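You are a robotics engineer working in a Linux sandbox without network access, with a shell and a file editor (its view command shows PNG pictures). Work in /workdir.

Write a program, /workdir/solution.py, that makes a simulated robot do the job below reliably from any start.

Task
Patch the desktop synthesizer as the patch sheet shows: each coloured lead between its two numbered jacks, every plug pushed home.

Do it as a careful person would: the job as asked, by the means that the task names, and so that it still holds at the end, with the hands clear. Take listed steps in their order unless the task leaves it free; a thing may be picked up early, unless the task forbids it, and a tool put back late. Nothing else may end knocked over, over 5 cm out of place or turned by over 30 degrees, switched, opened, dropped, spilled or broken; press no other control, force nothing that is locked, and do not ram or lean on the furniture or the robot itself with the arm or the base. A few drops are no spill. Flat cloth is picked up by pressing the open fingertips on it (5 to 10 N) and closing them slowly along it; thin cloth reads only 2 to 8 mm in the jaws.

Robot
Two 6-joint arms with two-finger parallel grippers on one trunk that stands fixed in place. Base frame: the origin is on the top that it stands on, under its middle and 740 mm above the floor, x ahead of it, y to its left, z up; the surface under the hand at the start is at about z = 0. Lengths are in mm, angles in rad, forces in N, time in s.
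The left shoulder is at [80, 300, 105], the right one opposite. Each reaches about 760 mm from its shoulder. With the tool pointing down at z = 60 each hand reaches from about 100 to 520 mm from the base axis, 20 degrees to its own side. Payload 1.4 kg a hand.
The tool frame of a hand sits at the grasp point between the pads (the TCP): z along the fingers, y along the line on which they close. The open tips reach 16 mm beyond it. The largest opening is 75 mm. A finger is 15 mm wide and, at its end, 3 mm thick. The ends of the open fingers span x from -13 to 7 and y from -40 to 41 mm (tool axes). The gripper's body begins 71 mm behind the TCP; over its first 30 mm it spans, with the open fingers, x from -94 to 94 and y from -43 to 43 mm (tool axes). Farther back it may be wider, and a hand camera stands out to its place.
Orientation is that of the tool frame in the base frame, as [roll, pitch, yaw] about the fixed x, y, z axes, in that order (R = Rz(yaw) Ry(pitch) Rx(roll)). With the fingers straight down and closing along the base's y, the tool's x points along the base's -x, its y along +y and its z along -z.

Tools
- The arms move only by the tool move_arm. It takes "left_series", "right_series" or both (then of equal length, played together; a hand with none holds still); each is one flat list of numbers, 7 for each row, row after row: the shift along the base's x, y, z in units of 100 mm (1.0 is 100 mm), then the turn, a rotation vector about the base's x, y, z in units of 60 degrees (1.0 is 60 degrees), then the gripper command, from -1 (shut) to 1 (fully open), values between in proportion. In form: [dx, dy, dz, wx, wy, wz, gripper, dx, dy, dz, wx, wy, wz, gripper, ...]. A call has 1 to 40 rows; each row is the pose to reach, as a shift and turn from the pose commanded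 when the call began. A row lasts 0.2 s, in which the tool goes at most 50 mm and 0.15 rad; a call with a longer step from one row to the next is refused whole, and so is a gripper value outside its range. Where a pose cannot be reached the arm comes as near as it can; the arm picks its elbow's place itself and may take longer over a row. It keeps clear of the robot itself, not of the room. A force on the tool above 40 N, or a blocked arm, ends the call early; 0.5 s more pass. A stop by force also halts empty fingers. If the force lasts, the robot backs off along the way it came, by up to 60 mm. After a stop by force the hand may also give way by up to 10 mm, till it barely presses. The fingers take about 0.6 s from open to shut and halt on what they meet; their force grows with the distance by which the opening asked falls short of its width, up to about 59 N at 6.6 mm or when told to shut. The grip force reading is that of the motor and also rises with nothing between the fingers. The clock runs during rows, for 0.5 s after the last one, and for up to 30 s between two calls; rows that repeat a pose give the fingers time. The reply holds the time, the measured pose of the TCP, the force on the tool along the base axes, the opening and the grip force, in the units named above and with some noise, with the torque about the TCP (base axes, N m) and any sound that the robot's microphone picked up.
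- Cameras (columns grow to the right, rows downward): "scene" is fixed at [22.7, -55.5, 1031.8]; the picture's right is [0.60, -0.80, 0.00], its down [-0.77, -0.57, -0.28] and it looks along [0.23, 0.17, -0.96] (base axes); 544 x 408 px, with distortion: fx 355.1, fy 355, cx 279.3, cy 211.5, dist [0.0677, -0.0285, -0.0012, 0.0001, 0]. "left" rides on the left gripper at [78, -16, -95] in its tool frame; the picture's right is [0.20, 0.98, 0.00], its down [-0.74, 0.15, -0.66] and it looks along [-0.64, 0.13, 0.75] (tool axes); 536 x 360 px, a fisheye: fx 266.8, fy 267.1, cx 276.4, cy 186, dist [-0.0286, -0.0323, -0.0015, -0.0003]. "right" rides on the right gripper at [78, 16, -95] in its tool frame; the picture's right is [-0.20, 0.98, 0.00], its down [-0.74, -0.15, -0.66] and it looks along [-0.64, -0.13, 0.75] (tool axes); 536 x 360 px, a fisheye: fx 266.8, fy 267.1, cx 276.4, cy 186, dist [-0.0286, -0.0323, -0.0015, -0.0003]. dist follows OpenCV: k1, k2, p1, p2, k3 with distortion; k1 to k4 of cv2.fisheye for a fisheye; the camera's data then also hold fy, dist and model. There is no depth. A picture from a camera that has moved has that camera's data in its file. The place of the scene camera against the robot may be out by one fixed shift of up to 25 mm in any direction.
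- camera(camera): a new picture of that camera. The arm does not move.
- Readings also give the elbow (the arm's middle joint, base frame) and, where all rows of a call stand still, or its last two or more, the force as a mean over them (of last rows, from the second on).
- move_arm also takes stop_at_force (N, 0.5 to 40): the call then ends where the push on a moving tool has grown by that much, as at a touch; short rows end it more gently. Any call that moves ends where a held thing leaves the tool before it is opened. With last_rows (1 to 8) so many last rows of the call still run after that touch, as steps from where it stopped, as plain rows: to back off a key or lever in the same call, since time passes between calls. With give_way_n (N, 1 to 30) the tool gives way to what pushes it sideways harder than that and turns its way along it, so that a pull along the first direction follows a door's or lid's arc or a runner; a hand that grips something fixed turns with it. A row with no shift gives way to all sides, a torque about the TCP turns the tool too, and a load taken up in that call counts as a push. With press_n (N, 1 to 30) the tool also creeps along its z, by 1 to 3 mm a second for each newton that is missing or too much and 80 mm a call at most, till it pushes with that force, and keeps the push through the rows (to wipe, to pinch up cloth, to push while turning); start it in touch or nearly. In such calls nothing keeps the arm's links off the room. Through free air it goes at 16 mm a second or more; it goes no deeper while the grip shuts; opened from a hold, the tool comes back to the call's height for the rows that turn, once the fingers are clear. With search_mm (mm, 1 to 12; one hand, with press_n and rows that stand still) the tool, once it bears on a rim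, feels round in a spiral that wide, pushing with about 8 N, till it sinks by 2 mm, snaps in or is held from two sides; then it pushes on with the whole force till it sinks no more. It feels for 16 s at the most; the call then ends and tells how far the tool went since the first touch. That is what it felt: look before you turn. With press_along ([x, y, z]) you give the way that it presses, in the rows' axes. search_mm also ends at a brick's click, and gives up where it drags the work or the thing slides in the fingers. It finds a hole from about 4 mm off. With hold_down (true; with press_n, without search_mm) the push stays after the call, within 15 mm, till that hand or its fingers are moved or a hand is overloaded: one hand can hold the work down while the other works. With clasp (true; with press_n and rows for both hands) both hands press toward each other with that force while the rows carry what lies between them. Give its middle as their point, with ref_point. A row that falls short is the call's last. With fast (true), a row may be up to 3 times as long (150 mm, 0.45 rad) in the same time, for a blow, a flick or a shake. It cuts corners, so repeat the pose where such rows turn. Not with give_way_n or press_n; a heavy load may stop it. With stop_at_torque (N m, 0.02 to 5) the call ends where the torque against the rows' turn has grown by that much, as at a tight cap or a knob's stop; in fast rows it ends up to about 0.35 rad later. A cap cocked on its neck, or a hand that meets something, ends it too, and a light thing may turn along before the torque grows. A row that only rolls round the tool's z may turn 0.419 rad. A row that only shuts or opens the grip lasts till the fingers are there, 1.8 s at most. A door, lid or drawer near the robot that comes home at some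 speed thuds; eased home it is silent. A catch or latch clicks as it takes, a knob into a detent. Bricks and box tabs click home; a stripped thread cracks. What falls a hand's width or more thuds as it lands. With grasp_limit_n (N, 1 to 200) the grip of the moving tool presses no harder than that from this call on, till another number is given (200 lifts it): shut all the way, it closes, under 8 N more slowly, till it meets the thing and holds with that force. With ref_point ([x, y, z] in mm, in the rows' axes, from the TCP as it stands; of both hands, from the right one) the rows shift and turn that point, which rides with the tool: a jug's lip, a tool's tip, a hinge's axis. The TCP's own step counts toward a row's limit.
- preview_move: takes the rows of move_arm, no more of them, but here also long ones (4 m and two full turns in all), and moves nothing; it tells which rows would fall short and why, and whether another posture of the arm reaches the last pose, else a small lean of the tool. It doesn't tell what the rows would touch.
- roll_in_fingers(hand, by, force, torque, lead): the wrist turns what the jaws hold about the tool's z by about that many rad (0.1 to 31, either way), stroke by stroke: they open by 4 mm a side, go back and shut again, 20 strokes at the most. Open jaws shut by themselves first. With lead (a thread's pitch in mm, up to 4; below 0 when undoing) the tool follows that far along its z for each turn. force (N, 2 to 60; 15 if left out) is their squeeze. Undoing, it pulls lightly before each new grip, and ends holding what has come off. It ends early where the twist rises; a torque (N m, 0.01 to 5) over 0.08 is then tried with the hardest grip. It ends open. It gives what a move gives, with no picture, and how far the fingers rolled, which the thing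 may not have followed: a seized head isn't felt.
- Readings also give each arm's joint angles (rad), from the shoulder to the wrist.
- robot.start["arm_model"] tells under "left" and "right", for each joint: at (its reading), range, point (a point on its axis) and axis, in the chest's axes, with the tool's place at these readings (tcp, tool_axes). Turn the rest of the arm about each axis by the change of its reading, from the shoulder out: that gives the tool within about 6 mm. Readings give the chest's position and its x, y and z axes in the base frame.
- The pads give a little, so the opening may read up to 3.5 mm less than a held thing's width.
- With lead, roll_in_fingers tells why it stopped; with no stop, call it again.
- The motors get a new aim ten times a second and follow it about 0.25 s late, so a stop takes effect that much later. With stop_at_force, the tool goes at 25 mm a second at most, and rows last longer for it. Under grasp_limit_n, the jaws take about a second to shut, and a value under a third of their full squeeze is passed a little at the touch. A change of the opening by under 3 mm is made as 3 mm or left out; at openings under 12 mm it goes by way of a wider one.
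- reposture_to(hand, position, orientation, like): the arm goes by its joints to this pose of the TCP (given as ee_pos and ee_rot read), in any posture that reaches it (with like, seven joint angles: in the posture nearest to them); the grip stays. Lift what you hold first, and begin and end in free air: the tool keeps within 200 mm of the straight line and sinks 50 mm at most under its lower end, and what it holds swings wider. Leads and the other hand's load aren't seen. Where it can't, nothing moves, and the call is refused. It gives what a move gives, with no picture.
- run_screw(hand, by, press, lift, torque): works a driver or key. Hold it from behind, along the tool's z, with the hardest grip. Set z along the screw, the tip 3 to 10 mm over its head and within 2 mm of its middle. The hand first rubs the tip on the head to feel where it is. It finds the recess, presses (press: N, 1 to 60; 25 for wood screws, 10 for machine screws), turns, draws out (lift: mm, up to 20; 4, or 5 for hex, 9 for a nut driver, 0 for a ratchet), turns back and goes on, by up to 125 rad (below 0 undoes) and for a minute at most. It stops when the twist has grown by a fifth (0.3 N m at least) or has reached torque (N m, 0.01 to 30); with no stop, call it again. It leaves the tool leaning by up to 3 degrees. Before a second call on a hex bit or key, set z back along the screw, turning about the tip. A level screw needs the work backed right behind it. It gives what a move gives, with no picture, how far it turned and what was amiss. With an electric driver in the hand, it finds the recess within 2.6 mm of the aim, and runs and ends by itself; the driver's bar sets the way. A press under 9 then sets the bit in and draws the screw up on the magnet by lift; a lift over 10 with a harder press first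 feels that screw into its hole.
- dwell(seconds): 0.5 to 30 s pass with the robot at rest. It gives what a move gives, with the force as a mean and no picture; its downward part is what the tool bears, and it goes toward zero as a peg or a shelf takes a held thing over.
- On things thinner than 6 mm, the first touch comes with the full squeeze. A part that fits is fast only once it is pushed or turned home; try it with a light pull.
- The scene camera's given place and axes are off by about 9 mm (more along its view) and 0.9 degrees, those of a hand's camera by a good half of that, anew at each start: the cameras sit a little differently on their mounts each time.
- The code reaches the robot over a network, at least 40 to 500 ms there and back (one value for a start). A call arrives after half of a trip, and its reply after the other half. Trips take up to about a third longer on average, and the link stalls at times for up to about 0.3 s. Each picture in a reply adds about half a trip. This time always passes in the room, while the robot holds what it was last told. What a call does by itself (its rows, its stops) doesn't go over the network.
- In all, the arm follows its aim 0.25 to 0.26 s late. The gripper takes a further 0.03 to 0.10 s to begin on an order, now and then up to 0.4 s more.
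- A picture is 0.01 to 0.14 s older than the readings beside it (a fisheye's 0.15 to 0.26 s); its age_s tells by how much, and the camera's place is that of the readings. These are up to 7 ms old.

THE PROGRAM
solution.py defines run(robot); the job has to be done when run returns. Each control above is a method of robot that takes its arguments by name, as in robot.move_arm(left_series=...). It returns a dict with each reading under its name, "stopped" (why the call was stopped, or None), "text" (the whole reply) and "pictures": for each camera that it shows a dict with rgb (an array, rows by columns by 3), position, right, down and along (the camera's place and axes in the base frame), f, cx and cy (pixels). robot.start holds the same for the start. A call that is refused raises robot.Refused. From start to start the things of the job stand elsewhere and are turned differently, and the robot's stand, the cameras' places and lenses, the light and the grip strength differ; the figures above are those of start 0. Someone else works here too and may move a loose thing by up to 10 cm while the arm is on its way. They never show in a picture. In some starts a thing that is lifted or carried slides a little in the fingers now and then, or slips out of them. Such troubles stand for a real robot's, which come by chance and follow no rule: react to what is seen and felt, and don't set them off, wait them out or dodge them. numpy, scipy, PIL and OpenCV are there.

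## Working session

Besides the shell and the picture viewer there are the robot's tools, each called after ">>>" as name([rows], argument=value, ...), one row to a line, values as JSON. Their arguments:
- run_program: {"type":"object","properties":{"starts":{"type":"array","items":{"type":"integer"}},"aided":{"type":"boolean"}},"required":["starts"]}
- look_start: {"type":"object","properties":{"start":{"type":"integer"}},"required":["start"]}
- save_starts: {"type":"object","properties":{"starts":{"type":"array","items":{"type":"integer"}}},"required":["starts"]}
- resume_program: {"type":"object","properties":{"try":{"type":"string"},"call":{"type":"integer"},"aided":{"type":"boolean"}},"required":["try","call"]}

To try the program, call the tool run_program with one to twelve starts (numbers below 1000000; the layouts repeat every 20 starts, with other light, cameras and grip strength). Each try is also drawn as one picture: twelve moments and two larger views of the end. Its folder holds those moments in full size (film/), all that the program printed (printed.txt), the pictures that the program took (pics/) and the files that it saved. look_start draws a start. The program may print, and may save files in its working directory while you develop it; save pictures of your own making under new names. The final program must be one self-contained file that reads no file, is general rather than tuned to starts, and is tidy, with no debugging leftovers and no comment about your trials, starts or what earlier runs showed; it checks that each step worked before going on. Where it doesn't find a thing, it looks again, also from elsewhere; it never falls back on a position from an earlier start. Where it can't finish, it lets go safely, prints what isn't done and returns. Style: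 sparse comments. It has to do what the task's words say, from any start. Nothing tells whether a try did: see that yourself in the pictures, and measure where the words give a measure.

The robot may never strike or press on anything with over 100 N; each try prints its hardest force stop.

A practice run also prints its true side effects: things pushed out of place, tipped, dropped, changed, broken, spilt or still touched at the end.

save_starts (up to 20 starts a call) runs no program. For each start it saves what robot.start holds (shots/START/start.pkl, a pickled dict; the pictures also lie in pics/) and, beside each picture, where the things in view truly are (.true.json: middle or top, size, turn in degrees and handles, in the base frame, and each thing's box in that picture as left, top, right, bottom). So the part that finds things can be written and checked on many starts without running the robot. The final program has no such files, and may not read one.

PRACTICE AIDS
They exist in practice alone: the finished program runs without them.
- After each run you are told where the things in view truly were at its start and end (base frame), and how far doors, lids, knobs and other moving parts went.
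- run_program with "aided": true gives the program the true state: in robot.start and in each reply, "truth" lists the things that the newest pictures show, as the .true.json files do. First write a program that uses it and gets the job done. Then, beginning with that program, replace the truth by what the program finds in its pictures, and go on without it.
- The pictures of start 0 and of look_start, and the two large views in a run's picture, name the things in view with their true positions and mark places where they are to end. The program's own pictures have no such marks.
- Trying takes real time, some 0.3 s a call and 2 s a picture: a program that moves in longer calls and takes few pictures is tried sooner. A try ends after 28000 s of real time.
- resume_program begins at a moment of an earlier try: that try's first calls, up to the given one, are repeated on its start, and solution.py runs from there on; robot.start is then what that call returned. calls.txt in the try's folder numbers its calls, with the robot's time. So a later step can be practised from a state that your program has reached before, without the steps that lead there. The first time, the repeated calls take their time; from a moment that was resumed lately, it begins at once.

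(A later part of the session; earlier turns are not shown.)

```bash
cd /workdir && ls && wc -l p1_core.py p2_vision.py p3_job.py && cat p1_core.py
```

```text
__pycache__
a1.py
a2.py
a3.py
a4.py
a5.py
a6.py
build.py
dbg.py
kin.py
lib.py
m1.py
m2.py
m3.py
mont.py
off.py
p1_core.py
p2_vision.py
p3_job.py
pics
runs
sets.pkl
sh.py
shots
show.py
solution.py
src.py
start0
t1.py
v
z.py
  288 p1_core.py
  358 p2_vision.py
  344 p3_job.py
  990 total
"""Patch the synthesizer as its patch sheet shows.

Each plug is found with a hand camera, picked off the mat, stood upright in the fingers against the
synthesizer's cheek, steered over its jack by sight and pushed home.  Millimetres and radians.
"""
import cv2
import numpy as np
from scipy import ndimage
from scipy.optimize import least_squares
from scipy.spatial.transform import Rotation
import sys; sys.path.insert(0, '/workdir'); import dbg  #D

DEG = np.pi / 180
UP = np.array([0.0, 0.0, 1.0])

# The synthesizer, in a frame on its panel midway between the jacks.
PANEL_HEIGHT = 50.0
JACKS = {1 + 8 * row + col: np.array([27 - 54 * row, 42.25 * (3.5 - col), 0.0]) for row in (0, 1) for col in range(8)}
FRONT, BACK, CHEEK = -66.0, 104.0, 188.0

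# A plug, along its axis from the barrel's front face.
PIN, PIN_RADIUS, BARREL, BARREL_RADIUS, SLEEVE = 30.0, 3.15, 34.0, 7.0, 8.0

HUES = {'red': 0, 'orange': 23, 'yellow': 46, 'green': 139, 'blue': 224, 'purple': 270}

PAD = np.array([0.0, 0.0, 9.5])
FINGERTIPS = np.array([[4.0, -39.3, 16.0], [4.0, 39.3, 16.0]])
JOINTS = [0, 1, 3, 4, 5, 6]
JOINT_PLAY = np.array([0.3, 0.65, 0.55, 0.35, 0.45, 0.37]) * DEG
JOINT_STIFFNESS = np.array([80.0, 80.0, 80.0, 10.0, 10.0, 10.0]) * 1000


class Setback(Exception):
    """A step did not work out."""


def turn(vector):
    return Rotation.from_rotvec(vector).as_matrix()


def turn_vector(matrix):
    return Rotation.from_matrix(matrix).as_rotvec()


def frame(rotation, origin):
    pose = np.eye(4)
    pose[:3, :3], pose[:3, 3] = rotation, origin
    return pose


def nudge(six):
    return frame(turn(six[3:6]), six[:3])


def shifted(pose, by):
    return frame(pose[:3, :3], pose[:3, 3] + by)


def into(pose, points):
    """Points given in the frame `pose`, in the frame that it stands in."""
    return np.asarray(points, float) @ pose[:3, :3].T + pose[:3, 3]


def out_of(pose, points):
    return (np.asarray(points, float) - pose[:3, 3]) @ pose[:3, :3]


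def unit(vectors):
    return vectors / np.maximum(np.linalg.norm(vectors, axis=-1, keepdims=True), 1e-9)


def heading(vector):
    return np.arctan2(vector[1], vector[0])


def level(yaw):
    return np.array([np.cos(yaw), np.sin(yaw), 0.0])


def pointing(yaw, tilt):
    """Fingers down, then swung by `tilt` towards the heading `yaw`; the camera trails behind."""
    return turn([0, 0, yaw]) @ turn([0, -tilt, 0]) @ np.diag([-1.0, 1.0, -1.0])


class Chain:
    """Kinematics of one arm."""

    def __init__(self, start, side):
        model, chest = start['arm_model'][side], np.array(start['chest position'])
        self.at = np.array(model['at'])[JOINTS]
        self.low, self.high = np.array(model['range'])[JOINTS].T
        self.points = np.array(model['point'])[JOINTS] + chest
        self.axes = unit(np.array(model['axis'])[JOINTS])
        self.tool = frame(turn(turn_vector(np.array(model['tool_axes']).T)), np.array(model['tcp']) + chest)

    def _links(self, q):
        pose, points, axes = np.eye(4), [], []
        for point, axis, rotation in zip(self.points, self.axes, turn(self.axes * (q - self.at)[:, None])):
            points.append(into(pose, point))
            axes.append(pose[:3, :3] @ axis)
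            pose = pose @ frame(rotation, point - rotation @ point)
        return pose @ self.tool, np.array(points), np.array(axes)

    def pose(self, q):
        return self._links(q)[0]

    def jacobian(self, q, point):
        _, points, axes = self._links(q)
        return np.vstack([np.cross(axes, point - points).T, axes.T])

    def solve(self, goal, q):
        """Joint angles for a pose, and by how much they miss it."""
        weight = np.array([1, 1, 1, 200, 200, 200])
        for _ in range(40):
            pose, points, axes = self._links(q)
            error = weight * np.r_[goal[:3, 3] - pose[:3, 3], turn_vector(goal[:3, :3] @ pose[:3, :3].T)]
            if np.linalg.norm(error) < 0.03:
                break
            jac = weight[:, None] * np.vstack([np.cross(axes, pose[:3, 3] - points).T, axes.T])
            step = np.linalg.solve(jac.T @ jac + 30 * np.eye(6), jac.T @ error)
            q = np.clip(q + step * min(1, 0.5 / np.abs(step).max()), self.low, self.high)
        return q, np.linalg.norm(error)


class Arm:
    """Moves one arm in calibrated coordinates and makes up for the play that friction gives its joints."""

    def __init__(self, robot, side, readings):
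        self.robot, self.side, self.readings = robot, side, readings
        self.outward = 1 if side == 'left' else -1
        self.chain = Chain(robot.start, side)
        self.offsets, self.mount, self.panel, self.white = np.zeros(6), None, None, np.ones(3)
        self.sag, self.play = np.zeros(6), JOINT_PLAY.copy()
        self.aim, self.aim_known = self.q, False
        self.opening = 75.0

    @property
    def q(self):
        return np.array(self.readings[self.side + '_joint angles'])[JOINTS]

    @property
    def pose(self):
        return self.pose_at(self.q)

    @property
    def width(self):
        return self.readings[self.side + '_grip_width']

    @property
    def force(self):
        return np.array(self.readings[self.side + '_contact_force'])

    def pose_at(self, q):
        return self.chain.pose(q + self.offsets)

    def bearing(self, point):
        return heading(point - self.chain.points[0])

    def seed(self, goal):
        return np.r_[self.bearing(goal[:3, 3]), 0.4, 1.4, 1.2, 1.57, 0]

    def solve(self, goal, margin=2.5 * DEG):
        """Joint readings that put the tool at `goal`, or None."""
        q, miss = self.chain.solve(goal, self.seed(goal))
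        q = q - self.offsets
        inside = np.all(q > self.chain.low + margin) and np.all(q < self.chain.high - margin)
        return q if miss < 0.5 and inside else None

    def nearest(self, goal, seed):
        q, miss = self.chain.solve(goal, seed + self.offsets)
        if miss > 25:
            raise Setback('out of reach')
        q = q - self.offsets
        return np.clip(q, self.chain.low + 0.5 * DEG, self.chain.high - 0.5 * DEG)

    def _rows(self, aims):
        base, rows = self.chain.pose(self.aim), []
        for aim in aims:
            pose = self.chain.pose(aim)
            rows += [*(pose[:3, 3] - base[:3, 3]) / 100, *turn_vector(pose[:3, :3] @ base[:3, :3].T) / (60 * DEG),
                     self.opening / 37.5 - 1]
        return {self.side + '_series': [float(value) for value in rows]}

    def _steps(self, start, end, length, angle):
        """Joint angles from `start` to `end`, in steps no longer than given."""
        count = 1
        while True:
            path = np.linspace(start, end, count + 1)
            poses = np.array([self.chain.pose(q) for q in path])
            moves = np.linalg.norm(np.diff(poses[:, :3, 3], axis=0), axis=1)
            turns = Rotation.from_matrix(poses[1:, :3, :3] @ poses[:-1, :3, :3].transpose(0, 2, 1)).magnitude()
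            excess = max(moves.max() / length, turns.max() / angle)
            if excess <= 1:
                return list(path[1:])
            count = max(count + 1, int(count * excess))

    def command(self, aims, **options):
        """Send joint aims as they are.  Returns whether the arm took all of them."""
        rows = []
        for aim in aims:
            aim = np.clip(aim, self.chain.low + 0.1 * DEG, self.chain.high - 0.1 * DEG)
            rows += self._steps(rows[-1] if rows else self.aim, aim, 47, 0.145)
        for first in range(0, len(rows), 40):
            part = rows[first:first + 40]
            reply = self.robot.move_arm(**self._rows(part), **options)
            self.readings.update(reply)
            self.aim = part[-1]
            dbg.move(self, reply)  #D
            if reply['stopped'] or 'out of reach' in reply['text']:
                self.aim, self.aim_known = self.q, False
                return False
        return True

    def anchor(self):
        """Make the commanded pose known again by commanding the present one outright."""
        pose = self.chain.pose(self.q)
        aim = self.q
        try:
            reply = self.robot.reposture_to(hand=self.side, position=pose[:3, 3].tolist(),
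                                            orientation=Rotation.from_matrix(pose[:3, :3]).as_euler('xyz').tolist(),
                                            like=self.readings[self.side + '_joint angles'])
        except self.robot.Refused as why:
            dbg.log('anchor refused', why)  #D
            return
        self.readings.update(reply)
        self.aim, self.aim_known = aim, True
        dbg.move(self, reply)  #D

    def follow(self, path, free=True, hold=1):
        """Take the joints along `path`; each aim leads by the joint's play in the way that it turns."""
        start = last = self.q
        way, aims = np.zeros(6), []
        for q in path:
            moving = np.abs(q - last) > 0.06 * DEG
            way = np.where(moving, np.sign(q - last), way)
            last = np.where(moving, q, last)
            aims.append(q + self.sag + way * self.play)
        done = self.command(aims + aims[-1:] * hold)
        if done and free and self.aim_known:
            moved = (way != 0) & (np.abs(self.q - start) > 0.2 * DEG)
            surprise = np.clip(path[-1] - self.q, -0.6 * DEG, 0.6 * DEG) * moved
            self.sag += 0.25 * surprise
            self.play = np.clip(self.play + 0.08 * way * surprise, 0.6 * JOINT_PLAY, 1.6 * JOINT_PLAY)
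        return done

    def route(self, goals, pace=35.0, straight=False):
        """A joint path through the poses `goals` that starts and ends gently."""
        path = [self.q]
        for goal in goals:
            if straight:
                start = self.pose_at(path[-1])
                shift, swing = goal[:3, 3] - start[:3, 3], turn_vector(goal[:3, :3] @ start[:3, :3].T)
                count = int(max(np.linalg.norm(shift) / 15, np.linalg.norm(swing) / 0.1)) + 1
                for part in np.linspace(0, 1, count + 1)[1:]:
                    pose = frame(turn(part * swing) @ start[:3, :3], start[:3, 3] + part * shift)
                    path.append(self.nearest(pose, path[-1]))
            else:
                path += self._steps(path[-1], self.nearest(goal, self.seed(goal)), 15, 0.1)
        poses = np.array([self.pose_at(q) for q in path])
        if poses[:, 2, 3].min() < min(pose[2, 3] for pose in [poses[0], *goals]) - 20:
            raise Setback('the way there dips too low')
        moves = np.linalg.norm(np.diff(poses[:, :3, 3], axis=0), axis=1) / pace
        turns = Rotation.from_matrix(poses[1:, :3, :3] @ poses[:-1, :3, :3].transpose(0, 2, 1)).magnitude() / 0.125
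        clock = np.r_[0, np.cumsum(np.maximum(moves, turns) + 1e-6)]
        speeds = np.ones(int(clock[-1] + 1.9) + 1)
        speeds[0], speeds[-2:] = 0.5, speeds[-2:] * [0.6, 0.25]
        times = clock[-1] * np.cumsum(speeds) / speeds.sum()
        return list(np.array([np.interp(times, clock, joint) for joint in np.array(path).T]).T)

    def move(self, *goals, pace=35.0, straight=False, free=True):
        if free and not self.aim_known:
            self.anchor()
        return self.follow(self.route(goals, pace, straight), free)

    def grip(self, opening, rows=3, **options):
        self.opening = opening
        self.command([self.aim] * rows, **options)

    def look(self, tag=''):
        picture = self.robot.camera(camera=self.side)['pictures'][self.side]
        if self.mount is None:
            axes = np.array([picture['right'], picture['down'], picture['along']]).T
            self.mount = np.linalg.inv(self.chain.pose(self.q)) @ frame(turn(turn_vector(axes)), picture['position'])
        view = View(picture, self.q, self.pose @ self.mount, self.white)
        dbg.picture(self, view, picture, tag)  #D
        return view
```

```bash
cd /workdir && cat p2_vision.py
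```

```text
class View:
    """A fisheye picture and the pose of the camera that took it."""

    def __init__(self, picture, q, pose, white):
        self.rgb, self.q, self.pose = (picture['rgb'] / white).astype(np.float32), q, pose
        self.focal = np.array([picture['f'], picture['fy']])
        self.centre = np.array([picture['cx'], picture['cy']])
        self.dist = np.array(picture['dist'])

    @property
    def eye(self):
        return self.pose[:3, 3]

    def project(self, points, pose=None):
        local = out_of(self.pose if pose is None else pose, points)
        radius = np.hypot(local[..., 0], local[..., 1]) + 1e-9
        angle = np.minimum(np.arctan2(radius, local[..., 2]), 1.3)
        square, k = angle ** 2, self.dist
        bent = angle * (1 + square * (k[0] + square * (k[1] + square * (k[2] + square * k[3]))))
        return local[..., :2] * (bent / radius)[..., None] * self.focal + self.centre

    def sees(self, points):
        pixels, size = self.project(points), np.array(self.rgb.shape[1::-1])
        return (np.linalg.norm(pixels - self.centre, axis=-1) < 250) & np.all((pixels > 1) & (pixels < size - 2), -1)

    def colours(self, points, kind=cv2.INTER_LINEAR):
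        pixels = self.project(points).astype(np.float32)
        table = pixels.reshape(-1, pixels.shape[-2], 2)
        return cv2.remap(self.rgb, table, None, kind, borderMode=cv2.BORDER_REPLICATE).reshape(*pixels.shape[:-1], 3)


def grid(xs, ys, z=0.0):
    return np.stack([*np.meshgrid(xs, ys, indexing='ij'), np.full((len(xs), len(ys)), z)], -1)


def peak(scores):
    """Place of the highest score, to a fraction of a cell, and that score (0 if it lies on the border)."""
    i, j = np.unravel_index(np.argmax(scores), scores.shape)
    if not (0 < i < scores.shape[0] - 1 and 0 < j < scores.shape[1] - 1):
        return np.array([i, j], float), 0.0
    near = np.array([scores[i - 1:i + 2, j], scores[i, j - 1:j + 2]])
    curve = np.minimum(near[:, 0] - 2 * near[:, 1] + near[:, 2], -1e-6)
    return np.array([i, j]) + 0.5 * (near[:, 0] - near[:, 2]) / curve, scores[i, j]


def ring_patch(step):
    """A jack seen from above: a dark hole in a grey ring."""
    fine = np.arange(-12, 12.01, step / 4)
    radius = np.hypot(*np.meshgrid(fine, fine))
    patch = np.where(radius < 3.6, 0.12, np.where(radius < 8.8, 0.5, 1.0)).astype(np.float32)
    return cv2.GaussianBlur(patch, (0, 0), 3.0 / step)[::4, ::4].copy()


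class Panel:
    """Finds the synthesizer's panel by its jacks and by the numbers printed in front of them."""

    STEP = 0.5
    XS, YS = np.arange(-85, 62, STEP), np.arange(-185, 185.1, STEP)

    def __init__(self):
        self.marks = [(place, ring_patch(self.STEP)) for place in JACKS.values()]

    def flat(self, view, pose):
        points = into(pose, grid(self.XS, self.YS))
        return view.colours(points, cv2.INTER_CUBIC).mean(-1), view.sees(points)

    def window(self, image, place, half):
        i, j = int(round((place[0] - self.XS[0]) / self.STEP)), int(round((place[1] - self.YS[0]) / self.STEP))
        return image[i - half:i + half + 1, j - half:j + half + 1]

    def sightings(self, view, pose, reach):
        """Indices of the marks seen within `reach` of their places, and their pixels."""
        image, seen = self.flat(view, pose)
        found, pixels, cells = [], [], int(reach / self.STEP)
        for index, (place, patch) in enumerate(self.marks):
            half = len(patch) // 2
            if not self.window(seen, place, half).all():
                continue
            at, score = peak(cv2.matchTemplate(self.window(image, place, half + cells), patch, cv2.TM_CCOEFF_NORMED))
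            if score > 0.72:
                found.append(index)
                pixels.append(view.project(into(pose, place + np.r_[(at - cells) * self.STEP, 0])))
        return np.array(found, int), np.array(pixels).reshape(-1, 2)

    def places(self, indices):
        return np.array([self.marks[index][0] for index in indices]).reshape(-1, 3)

    def track(self, view, pose, slack=1.0):
        """The panel's pose as this view shows it, with the marks and pixels that bear it out, or None."""
        spread = slack * np.array([6, 6, 2.5, 0.8 * DEG, 0.8 * DEG, 1.5 * DEG])
        change = np.zeros(6)
        for reach in (12, 4):
            found, pixels = self.sightings(view, pose @ nudge(change), reach)
            if len(found) < 5:
                return None
            places = self.places(found)

            def errors(six):
                return np.r_[(view.project(into(pose @ nudge(six), places)) - pixels).ravel() / 0.5, six / spread / 2]

            for loss in ('soft_l1', 'cauchy'):
                change = least_squares(errors, change, loss=loss, x_scale=spread).x
        good = np.linalg.norm(errors(change)[:-6].reshape(-1, 2), axis=1) < 3
        dbg.mark(view, pixels[good], pix=True); dbg.mark(view, pixels[~good], (255, 0, 0), pix=True)  #D
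        dbg.log('   track', good.sum(), len(good), change[:3], np.degrees(change[3:]), float(np.median(abs(errors(change)[:-6])) / 2))  #D
        return (pose @ nudge(change), found[good], pixels[good]) if good.sum() >= 5 else None

    def search(self, view, near=None):
        """Like `track`, but looks all over the desk, or within half a column of the pose `near`."""
        points = grid(np.arange(120.0, 520), np.arange(-400.0, 400), PANEL_HEIGHT)
        scores = np.pad(cv2.matchTemplate(view.colours(points).mean(-1), ring_patch(1.0), cv2.TM_CCOEFF_NORMED), 12)
        scores = ndimage.maximum_filter(np.clip(scores - 0.55, 0, 0.25) * view.sees(points), 7)
        allowed = 1 if near is None else np.linalg.norm((points - near[:3, 3])[..., :2], axis=-1) < 24
        best, pose, result = 0, None, None
        for yaw in np.arange(-20, 21, 2) * DEG if near is None else heading(near[:3, 0]) + np.arange(-6, 7, 2) * DEG:
            for scale in (0.92, 0.96, 1.0, 1.04, 1.08):
                places = np.rint(scale * self.places(range(16)) @ turn([0, 0, yaw]).T).astype(int)
                total = allowed * sum(np.roll(scores, (-x, -y), (0, 1)) for x, y, _ in places)
                if total.max() > best:
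                    best, middle = total.max(), points.reshape(-1, 3)[np.argmax(total)]
                    pose = frame(turn([0, 0, yaw]), view.eye + (middle - view.eye) / scale)
        for _ in range(2):
            if pose is not None:
                result = self.track(view, pose, slack=4)
                pose = result and result[0]
        return result

    def learn(self, views, poses):
        """Take the printed numbers as further marks, from views of the empty panel."""
        images = []
        for view, pose in zip(views, poses):
            image, seen = self.flat(view, pose)
            paper = cv2.blur(cv2.dilate(image, np.ones((25, 25))), (41, 41))
            distance = np.linalg.norm(into(pose, grid(self.XS, self.YS)) - view.eye, axis=-1)
            images.append((image / (paper + 1), seen * ((view.eye[2] - pose[2, 3]) / distance ** 2) ** 4))
        for place in JACKS.values():
            place = place - [19, 0, 0]
            cuts = [(self.window(weight, place, 24).min(), self.window(image, place, 24)) for image, weight in images]
            cuts = [cut for weight, cut in sorted(cuts, key=lambda pair: -pair[0])[:3] if weight > 0]
            if cuts:
                self.marks.append((place, np.median(cuts, axis=0).astype(np.float32)))


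def fingertip_pixels(views, mount):
    """Where the ends of the open fingers show in the picture; they are what stays dark in all views."""
    image = np.max([view.rgb.mean(-1) for view in views], axis=0)
    pixels = []
    for tip in FINGERTIPS:
        middle, behind = views[0].project([tip, tip - [0, 0, 15]], mount)
        fine = np.arange(-32, 32, 0.25)
        table = (middle + np.stack(np.meshgrid(fine, fine), -1)).astype(np.float32)
        cut = cv2.remap(image, table, None, cv2.INTER_CUBIC)
        dark, bright = np.percentile(cut, [4, 55])
        labels, _ = ndimage.label(cut < (dark + bright) / 2)
        finger = table[labels == 1 + np.argmax(np.bincount(labels[labels > 0] - 1, minlength=1))]
        if bright < dark + 25 or not len(finger):
            return None
        reach = finger @ unit(middle - behind)
        pixels.append(finger[reach > reach.max() - 2].mean(0))
    return np.array(pixels)


def calibrate(arm, views, sightings, guess, mount, tips=None):
    """Fit the arm's joint offsets, its camera's mount and the panel's pose to views of the panel."""
    spread = np.r_[np.full(6, 2 * DEG), np.full(3, 4.0), np.full(3, 0.5 * DEG), 100, 100, 1, 20 * DEG]

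    def unpack(x):
        panel = frame(turn([0, 0, x[15]]), [guess[0, 3] + x[12], guess[1, 3] + x[13], PANEL_HEIGHT + x[14]])
        return x[:6], mount @ nudge(x[6:12]), panel

    def errors(x):
        offsets, seat, panel = unpack(x)
        misses = [view.project(into(panel, places), arm.chain.pose(view.q + offsets) @ seat) - pixels
                  for view, (places, pixels) in zip(views, sightings)]
        if tips is not None:
            misses += [views[0].project(FINGERTIPS, seat) - tips] * 6
        return np.r_[np.concatenate(misses).ravel() / 1.5, x / spread]

    fit = least_squares(errors, np.zeros(16), loss='soft_l1', x_scale=spread)
    dbg.log('calib', arm.side, len(views), 'off', np.degrees(fit.x[:6]), 'mount', fit.x[6:9], np.degrees(fit.x[9:12]), 'panel', unpack(fit.x)[2][:3, 3], float(np.degrees(fit.x[15])), 'med px', float(1.5 * np.median(abs(fit.fun[:-16]))))  #D
    arm.offsets, arm.mount, arm.panel = unpack(fit.x)
    for view in views:
        view.pose = arm.pose_at(view.q) @ arm.mount
    return 1.5 * np.median(np.abs(fit.fun[:-16]))


def likeness(rgb, colour):
    """How well colours match the named one, from 0 to 1."""
    top, span = rgb.max(-1), np.ptp(rgb, axis=-1)
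    saturation = span / (top + 8)
    if colour == 'white':
        return np.clip((0.3 - saturation) / 0.12, 0, 1) * np.clip((top - 50) / 40, 0, 1)
    red, green, blue = np.moveaxis(rgb, -1, 0)
    hue = np.arctan2(np.sqrt(3) * (green - blue), 2 * red - green - blue) / DEG
    warm = HUES[colour] < 60
    off = np.abs((hue - HUES[colour] + 180) % 360 - 180) / (9 if warm else 22)
    return np.clip(2 - off, 0, 1) * np.clip((saturation - (0.4 if warm else 0.25)) / 0.15, 0, 1)


def read_sheet(view, panel):
    """The patch drawn on the sheet that leans behind the synthesizer, as {colour: jacks}, or None."""
    plane = panel @ frame(turn([0, -70 * DEG, 0]), [BACK + 106, 0, -45])
    points = into(plane, grid(np.arange(20.0, 330), np.arange(-300.0, 300)))
    image = view.colours(points, cv2.INTER_CUBIC)
    radius = np.hypot(*np.meshgrid(np.arange(-10, 11), np.arange(-10, 11)))
    dots = [cv2.GaussianBlur(1 - np.float32(dark), (0, 0), 1.2) for dark in (radius < 7.5, abs(radius - 6.5) < 1)]
    scores = np.pad(np.max([cv2.matchTemplate(image.min(-1), dot, cv2.TM_CCOEFF_NORMED) for dot in dots], 0), 10)
    scores *= view.sees(points)
    wide, layout, best = ndimage.maximum_filter(np.clip(scores, 0, 0.75), 5), np.array(list(JACKS.values())), 0
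    for lean in np.arange(-4, 5, 2) * DEG:
        for across in np.arange(0.76, 1.05, 0.02):
            for along in across * np.array([0.9, 1.0, 1.1]):
                places = np.rint((layout * [along, across, 0]) @ turn([0, 0, lean]).T).astype(int)[:, :2]
                total = sum(np.roll(wide, (-x, -y), (0, 1)) for x, y in places)[45:-45, 175:-175]
                if total.max() > best:
                    best, cells = total.max(), places + np.unravel_index(np.argmax(total), total.shape) + [45, 175]
    patch = {}
    for jack, (i, j) in zip(JACKS, cells):
        (di, dj), score = peak(scores[i - 6:i + 7, j - 6:j + 7])
        i, j = int(round(i - 6 + di)), int(round(j - 6 + dj))
        fill = image[i - 2:i + 3, j - 2:j + 3].mean((0, 1))
        paper = np.percentile(image[i - 16:i + 17, j - 16:j + 17], 80, axis=(0, 1))
        fill = 200 * fill / paper
        names = {colour: likeness(fill, colour) for colour in HUES} | {'white': fill.min() > 165}
        dbg.mark(view, points[i, j]); dbg.log('   dot', jack, float(score), fill, max(names, key=names.get), float(max(names.values())))  #D
        if score < 0.45:
            return None
        if max(names.values()) > 0.3:
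            patch.setdefault(max(names, key=names.get), []).append(jack)
    return patch if patch and all(len(jacks) == 2 for jacks in patch.values()) else None


class Plug:
    """A plug's pose: the middle of the barrel's front face and the direction of the pin."""

    def __init__(self, front, axis, score=0.0):
        self.front, self.axis, self.score = np.asarray(front, float), np.asarray(axis, float), score

    @property
    def middle(self):
        return self.at(-BARREL / 2)

    @property
    def tip(self):
        return self.at(PIN)

    def at(self, distance):
        return self.front + np.multiply.outer(distance, self.axis)

    def moved(self, pose):
        return Plug(into(pose, self.front), pose[:3, :3] @ self.axis, self.score)


def outline_pieces(held):
    """Stretches of a plug's outline: weight, places along the axis, radius, angles round it, end it belongs to."""
    ones, pieces = np.ones(4), []
    for side in (0, np.pi):
        pieces += [(1.0, np.linspace(-11, -1.5, 4), BARREL_RADIUS, side * ones, 0),
                   (0.5, np.linspace(7, 16, 4), PIN_RADIUS, side * ones, 0),
                   (0.5, np.linspace(18, 27, 4), PIN_RADIUS, side * ones, 0),
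                   (0.8, 0 * ones, BARREL_RADIUS, np.abs(side - np.linspace(25, 55, 4) * DEG), 1)]
        if not held:
            pieces += [(1.0, np.linspace(-31, -15, 4), BARREL_RADIUS, side * ones, 0)]
    pieces += [(1.0, PIN * ones, 2.2, np.linspace(50, 130, 4) * DEG, 1)]
    if not held:
        pieces += [(1.0, -BARREL * ones, BARREL_RADIUS, np.linspace(45, 135, 4) * DEG, -1)]
    return [np.array(column) for column in zip(*pieces)]


def plug_scores(view, fronts, axes, colour, held, blur):
    """How strongly the picture shows the outline and the colour of a plug at each of these poses."""
    weights, along, radii, angles, ends = outline_pieces(held)
    fronts, axes, ends = fronts[:, None, None], axes[:, None, None], ends[:, None, None]
    spine = fronts + along[..., None] * axes
    rays = spine - view.eye
    across = unit(np.cross(axes, rays))
    bulge = -np.sign(np.sum(rays * axes, -1, keepdims=True)) * ends * np.cross(across, axes)
    radial = np.cos(angles)[..., None] * across + np.sin(angles)[..., None] * bulge
    points = spine + radii[:, None, None] * radial
    step = np.where(ends == 0, radial, 1.3 * ends * axes) * blur * np.linalg.norm(rays, axis=-1, keepdims=True)
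    contrast = np.linalg.norm((view.colours(points - step) - view.colours(points + step)).mean(2), axis=-1)
    edges = np.log1p(contrast / 15) @ weights / weights.sum()
    spots = np.array([-3, -6, -9, -12] if held else [-5, -13, -21, -29])[:, None] * axes[:, 0] + fronts[:, 0]
    paint = view.colours(np.concatenate([spots + 3 * across[:, 0], spots - 3 * across[:, 0]], 1))
    score = edges + 0.5 * likeness(paint, colour).mean(1)
    if not held:
        sleeve = view.colours(fronts[:, 0] - (BARREL + np.array([4.0, 5.5, 7.0]))[:, None] * axes[:, 0])
        score += 0.5 * np.clip(1.3 - 2 * sleeve.max(-1).min(1) / (paint.max(-1).mean(1) + 1), 0, 1)
    if len(fronts) == 1: dbg.mark(view, points, (0, 255, 0))  #D
    return score


def fit_plug(views, guess, sideways, spread, colour, held=False):
    """The plug pose near `guess` that the views show best.

    `spread` is the doubt in it: along the axis, along `sideways`, across both, then in turns about those two.
    """
    sideways = unit(sideways - (sideways @ guess.axis) * guess.axis)
    basis = np.array([guess.axis, sideways, np.cross(guess.axis, sideways)])
    random, mean, scatter = np.random.default_rng(0), np.zeros(5), np.eye(5)

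    def judge(samples, blur):
        changes = samples * spread
        axes = unit(guess.axis + np.tan(changes[:, 3:4]) * -basis[2] + np.tan(changes[:, 4:5]) * basis[1])
        fronts = guess.middle + changes[:, :3] @ basis + BARREL / 2 * axes
        scores = np.mean([plug_scores(view, fronts, axes, colour, held, blur / view.focal[0]) for view in views], 0)
        return fronts, axes, scores

    for count, blur in ((900, 3.5), (400, 3), (300, 2.5), (250, 2), (200, 1.6), (200, 1.3), (200, 1.2), (200, 1.2)):
        samples = random.multivariate_normal(mean, scatter, count).clip(-3.5, 3.5)
        merit = judge(samples, blur)[2] - 0.012 * np.sum(samples ** 2, 1)
        elite = samples[np.argsort(-merit)[:25]]
        mean, scatter = elite[:12].mean(0), 1.5 * np.cov(elite.T) + 0.1 * scatter
    fronts, axes, scores = judge(mean[None], 1.3)
    return Plug(fronts[0], axes[0], scores[0])


def spot_plugs(view, colour, height, allowed):
    """Rough poses of plugs of this colour that seem to lie with their axes at `height`, best first."""
    middle = np.r_[(view.eye + 90 * view.pose[:3, 2])[:2], height]
    steps = np.arange(-260.0, 260, 2)
    points, size = middle + grid(steps, steps), (len(steps), len(steps))
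    image = view.colours(points)
    usable = view.sees(points) & allowed(points) & (np.linalg.norm(points - middle, axis=-1) < 245)
    layers, found = np.dstack([image, likeness(image, colour) * usable]).astype(np.float32), []
    for degrees in range(0, 180, 12):
        warp = cv2.getRotationMatrix2D((size[0] / 2, size[1] / 2), degrees, 1)
        turned = cv2.warpAffine(layers, warp, size)
        strips, spots = cv2.blur(turned, (13, 1)), cv2.blur(turned[..., :3].max(-1), (2, 2))
        match = np.minimum(np.roll(strips[..., 3], 2, 0), np.roll(strips[..., 3], -2, 0))
        rows, columns = np.nonzero(match[7:-7, 13:-13] > 0.3)
        rows, columns = rows + 7, columns + 13
        body = np.mean([strips[rows + by, columns, :3] for by in (-2, 0, 2)], 0)
        flanks = np.min([np.linalg.norm(body - strips[rows + by, columns, :3], axis=-1) for by in (6, -6)], 0)
        bright, back = body.max(-1) + 20, cv2.invertAffineTransform(warp)
        for way in (1, -1):
            sleeve = np.min([spots[rows, columns - way * by] for by in (10, 11, 12)], 0)
            scores = match[rows, columns] * np.clip(flanks / bright / 0.4, 0, 1)
            scores *= 0.4 + 0.6 * np.clip(1.3 - 2 * sleeve / bright, 0, 1)
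            for index in np.argsort(-scores)[:60]:
                (j, i), (dj, di) = back @ [columns[index], rows[index], 1], way * back[:, 0]
                centre, axis = middle + [steps[0] + 2 * i, steps[0] + 2 * j, 0], np.array([di, dj, 0])
                found.append(Plug(centre + BARREL / 2 * axis, axis, scores[index]))
    plugs = []
    for plug in sorted(found, key=lambda plug: -plug.score):
        if plug.score > 0.3 and len(plugs) < 6 and all(np.linalg.norm(plug.middle - p.middle) > 16 for p in plugs):
            plugs.append(plug)
    return plugs


def paper_tint(views, panel):
    """The colour cast of a camera, from the panel's face."""
    points = into(panel, grid(np.arange(-55.0, 50, 2), np.arange(-165.0, 165, 2)))
    colours = np.concatenate([view.colours(points)[view.sees(points)] for view in views])
    colours = colours[(colours.max(1) < 250) & (colours.max(1) > 0.6 * np.median(colours.max(1)))]
    return np.median(colours / colours.mean(1, keepdims=True), axis=0)
```

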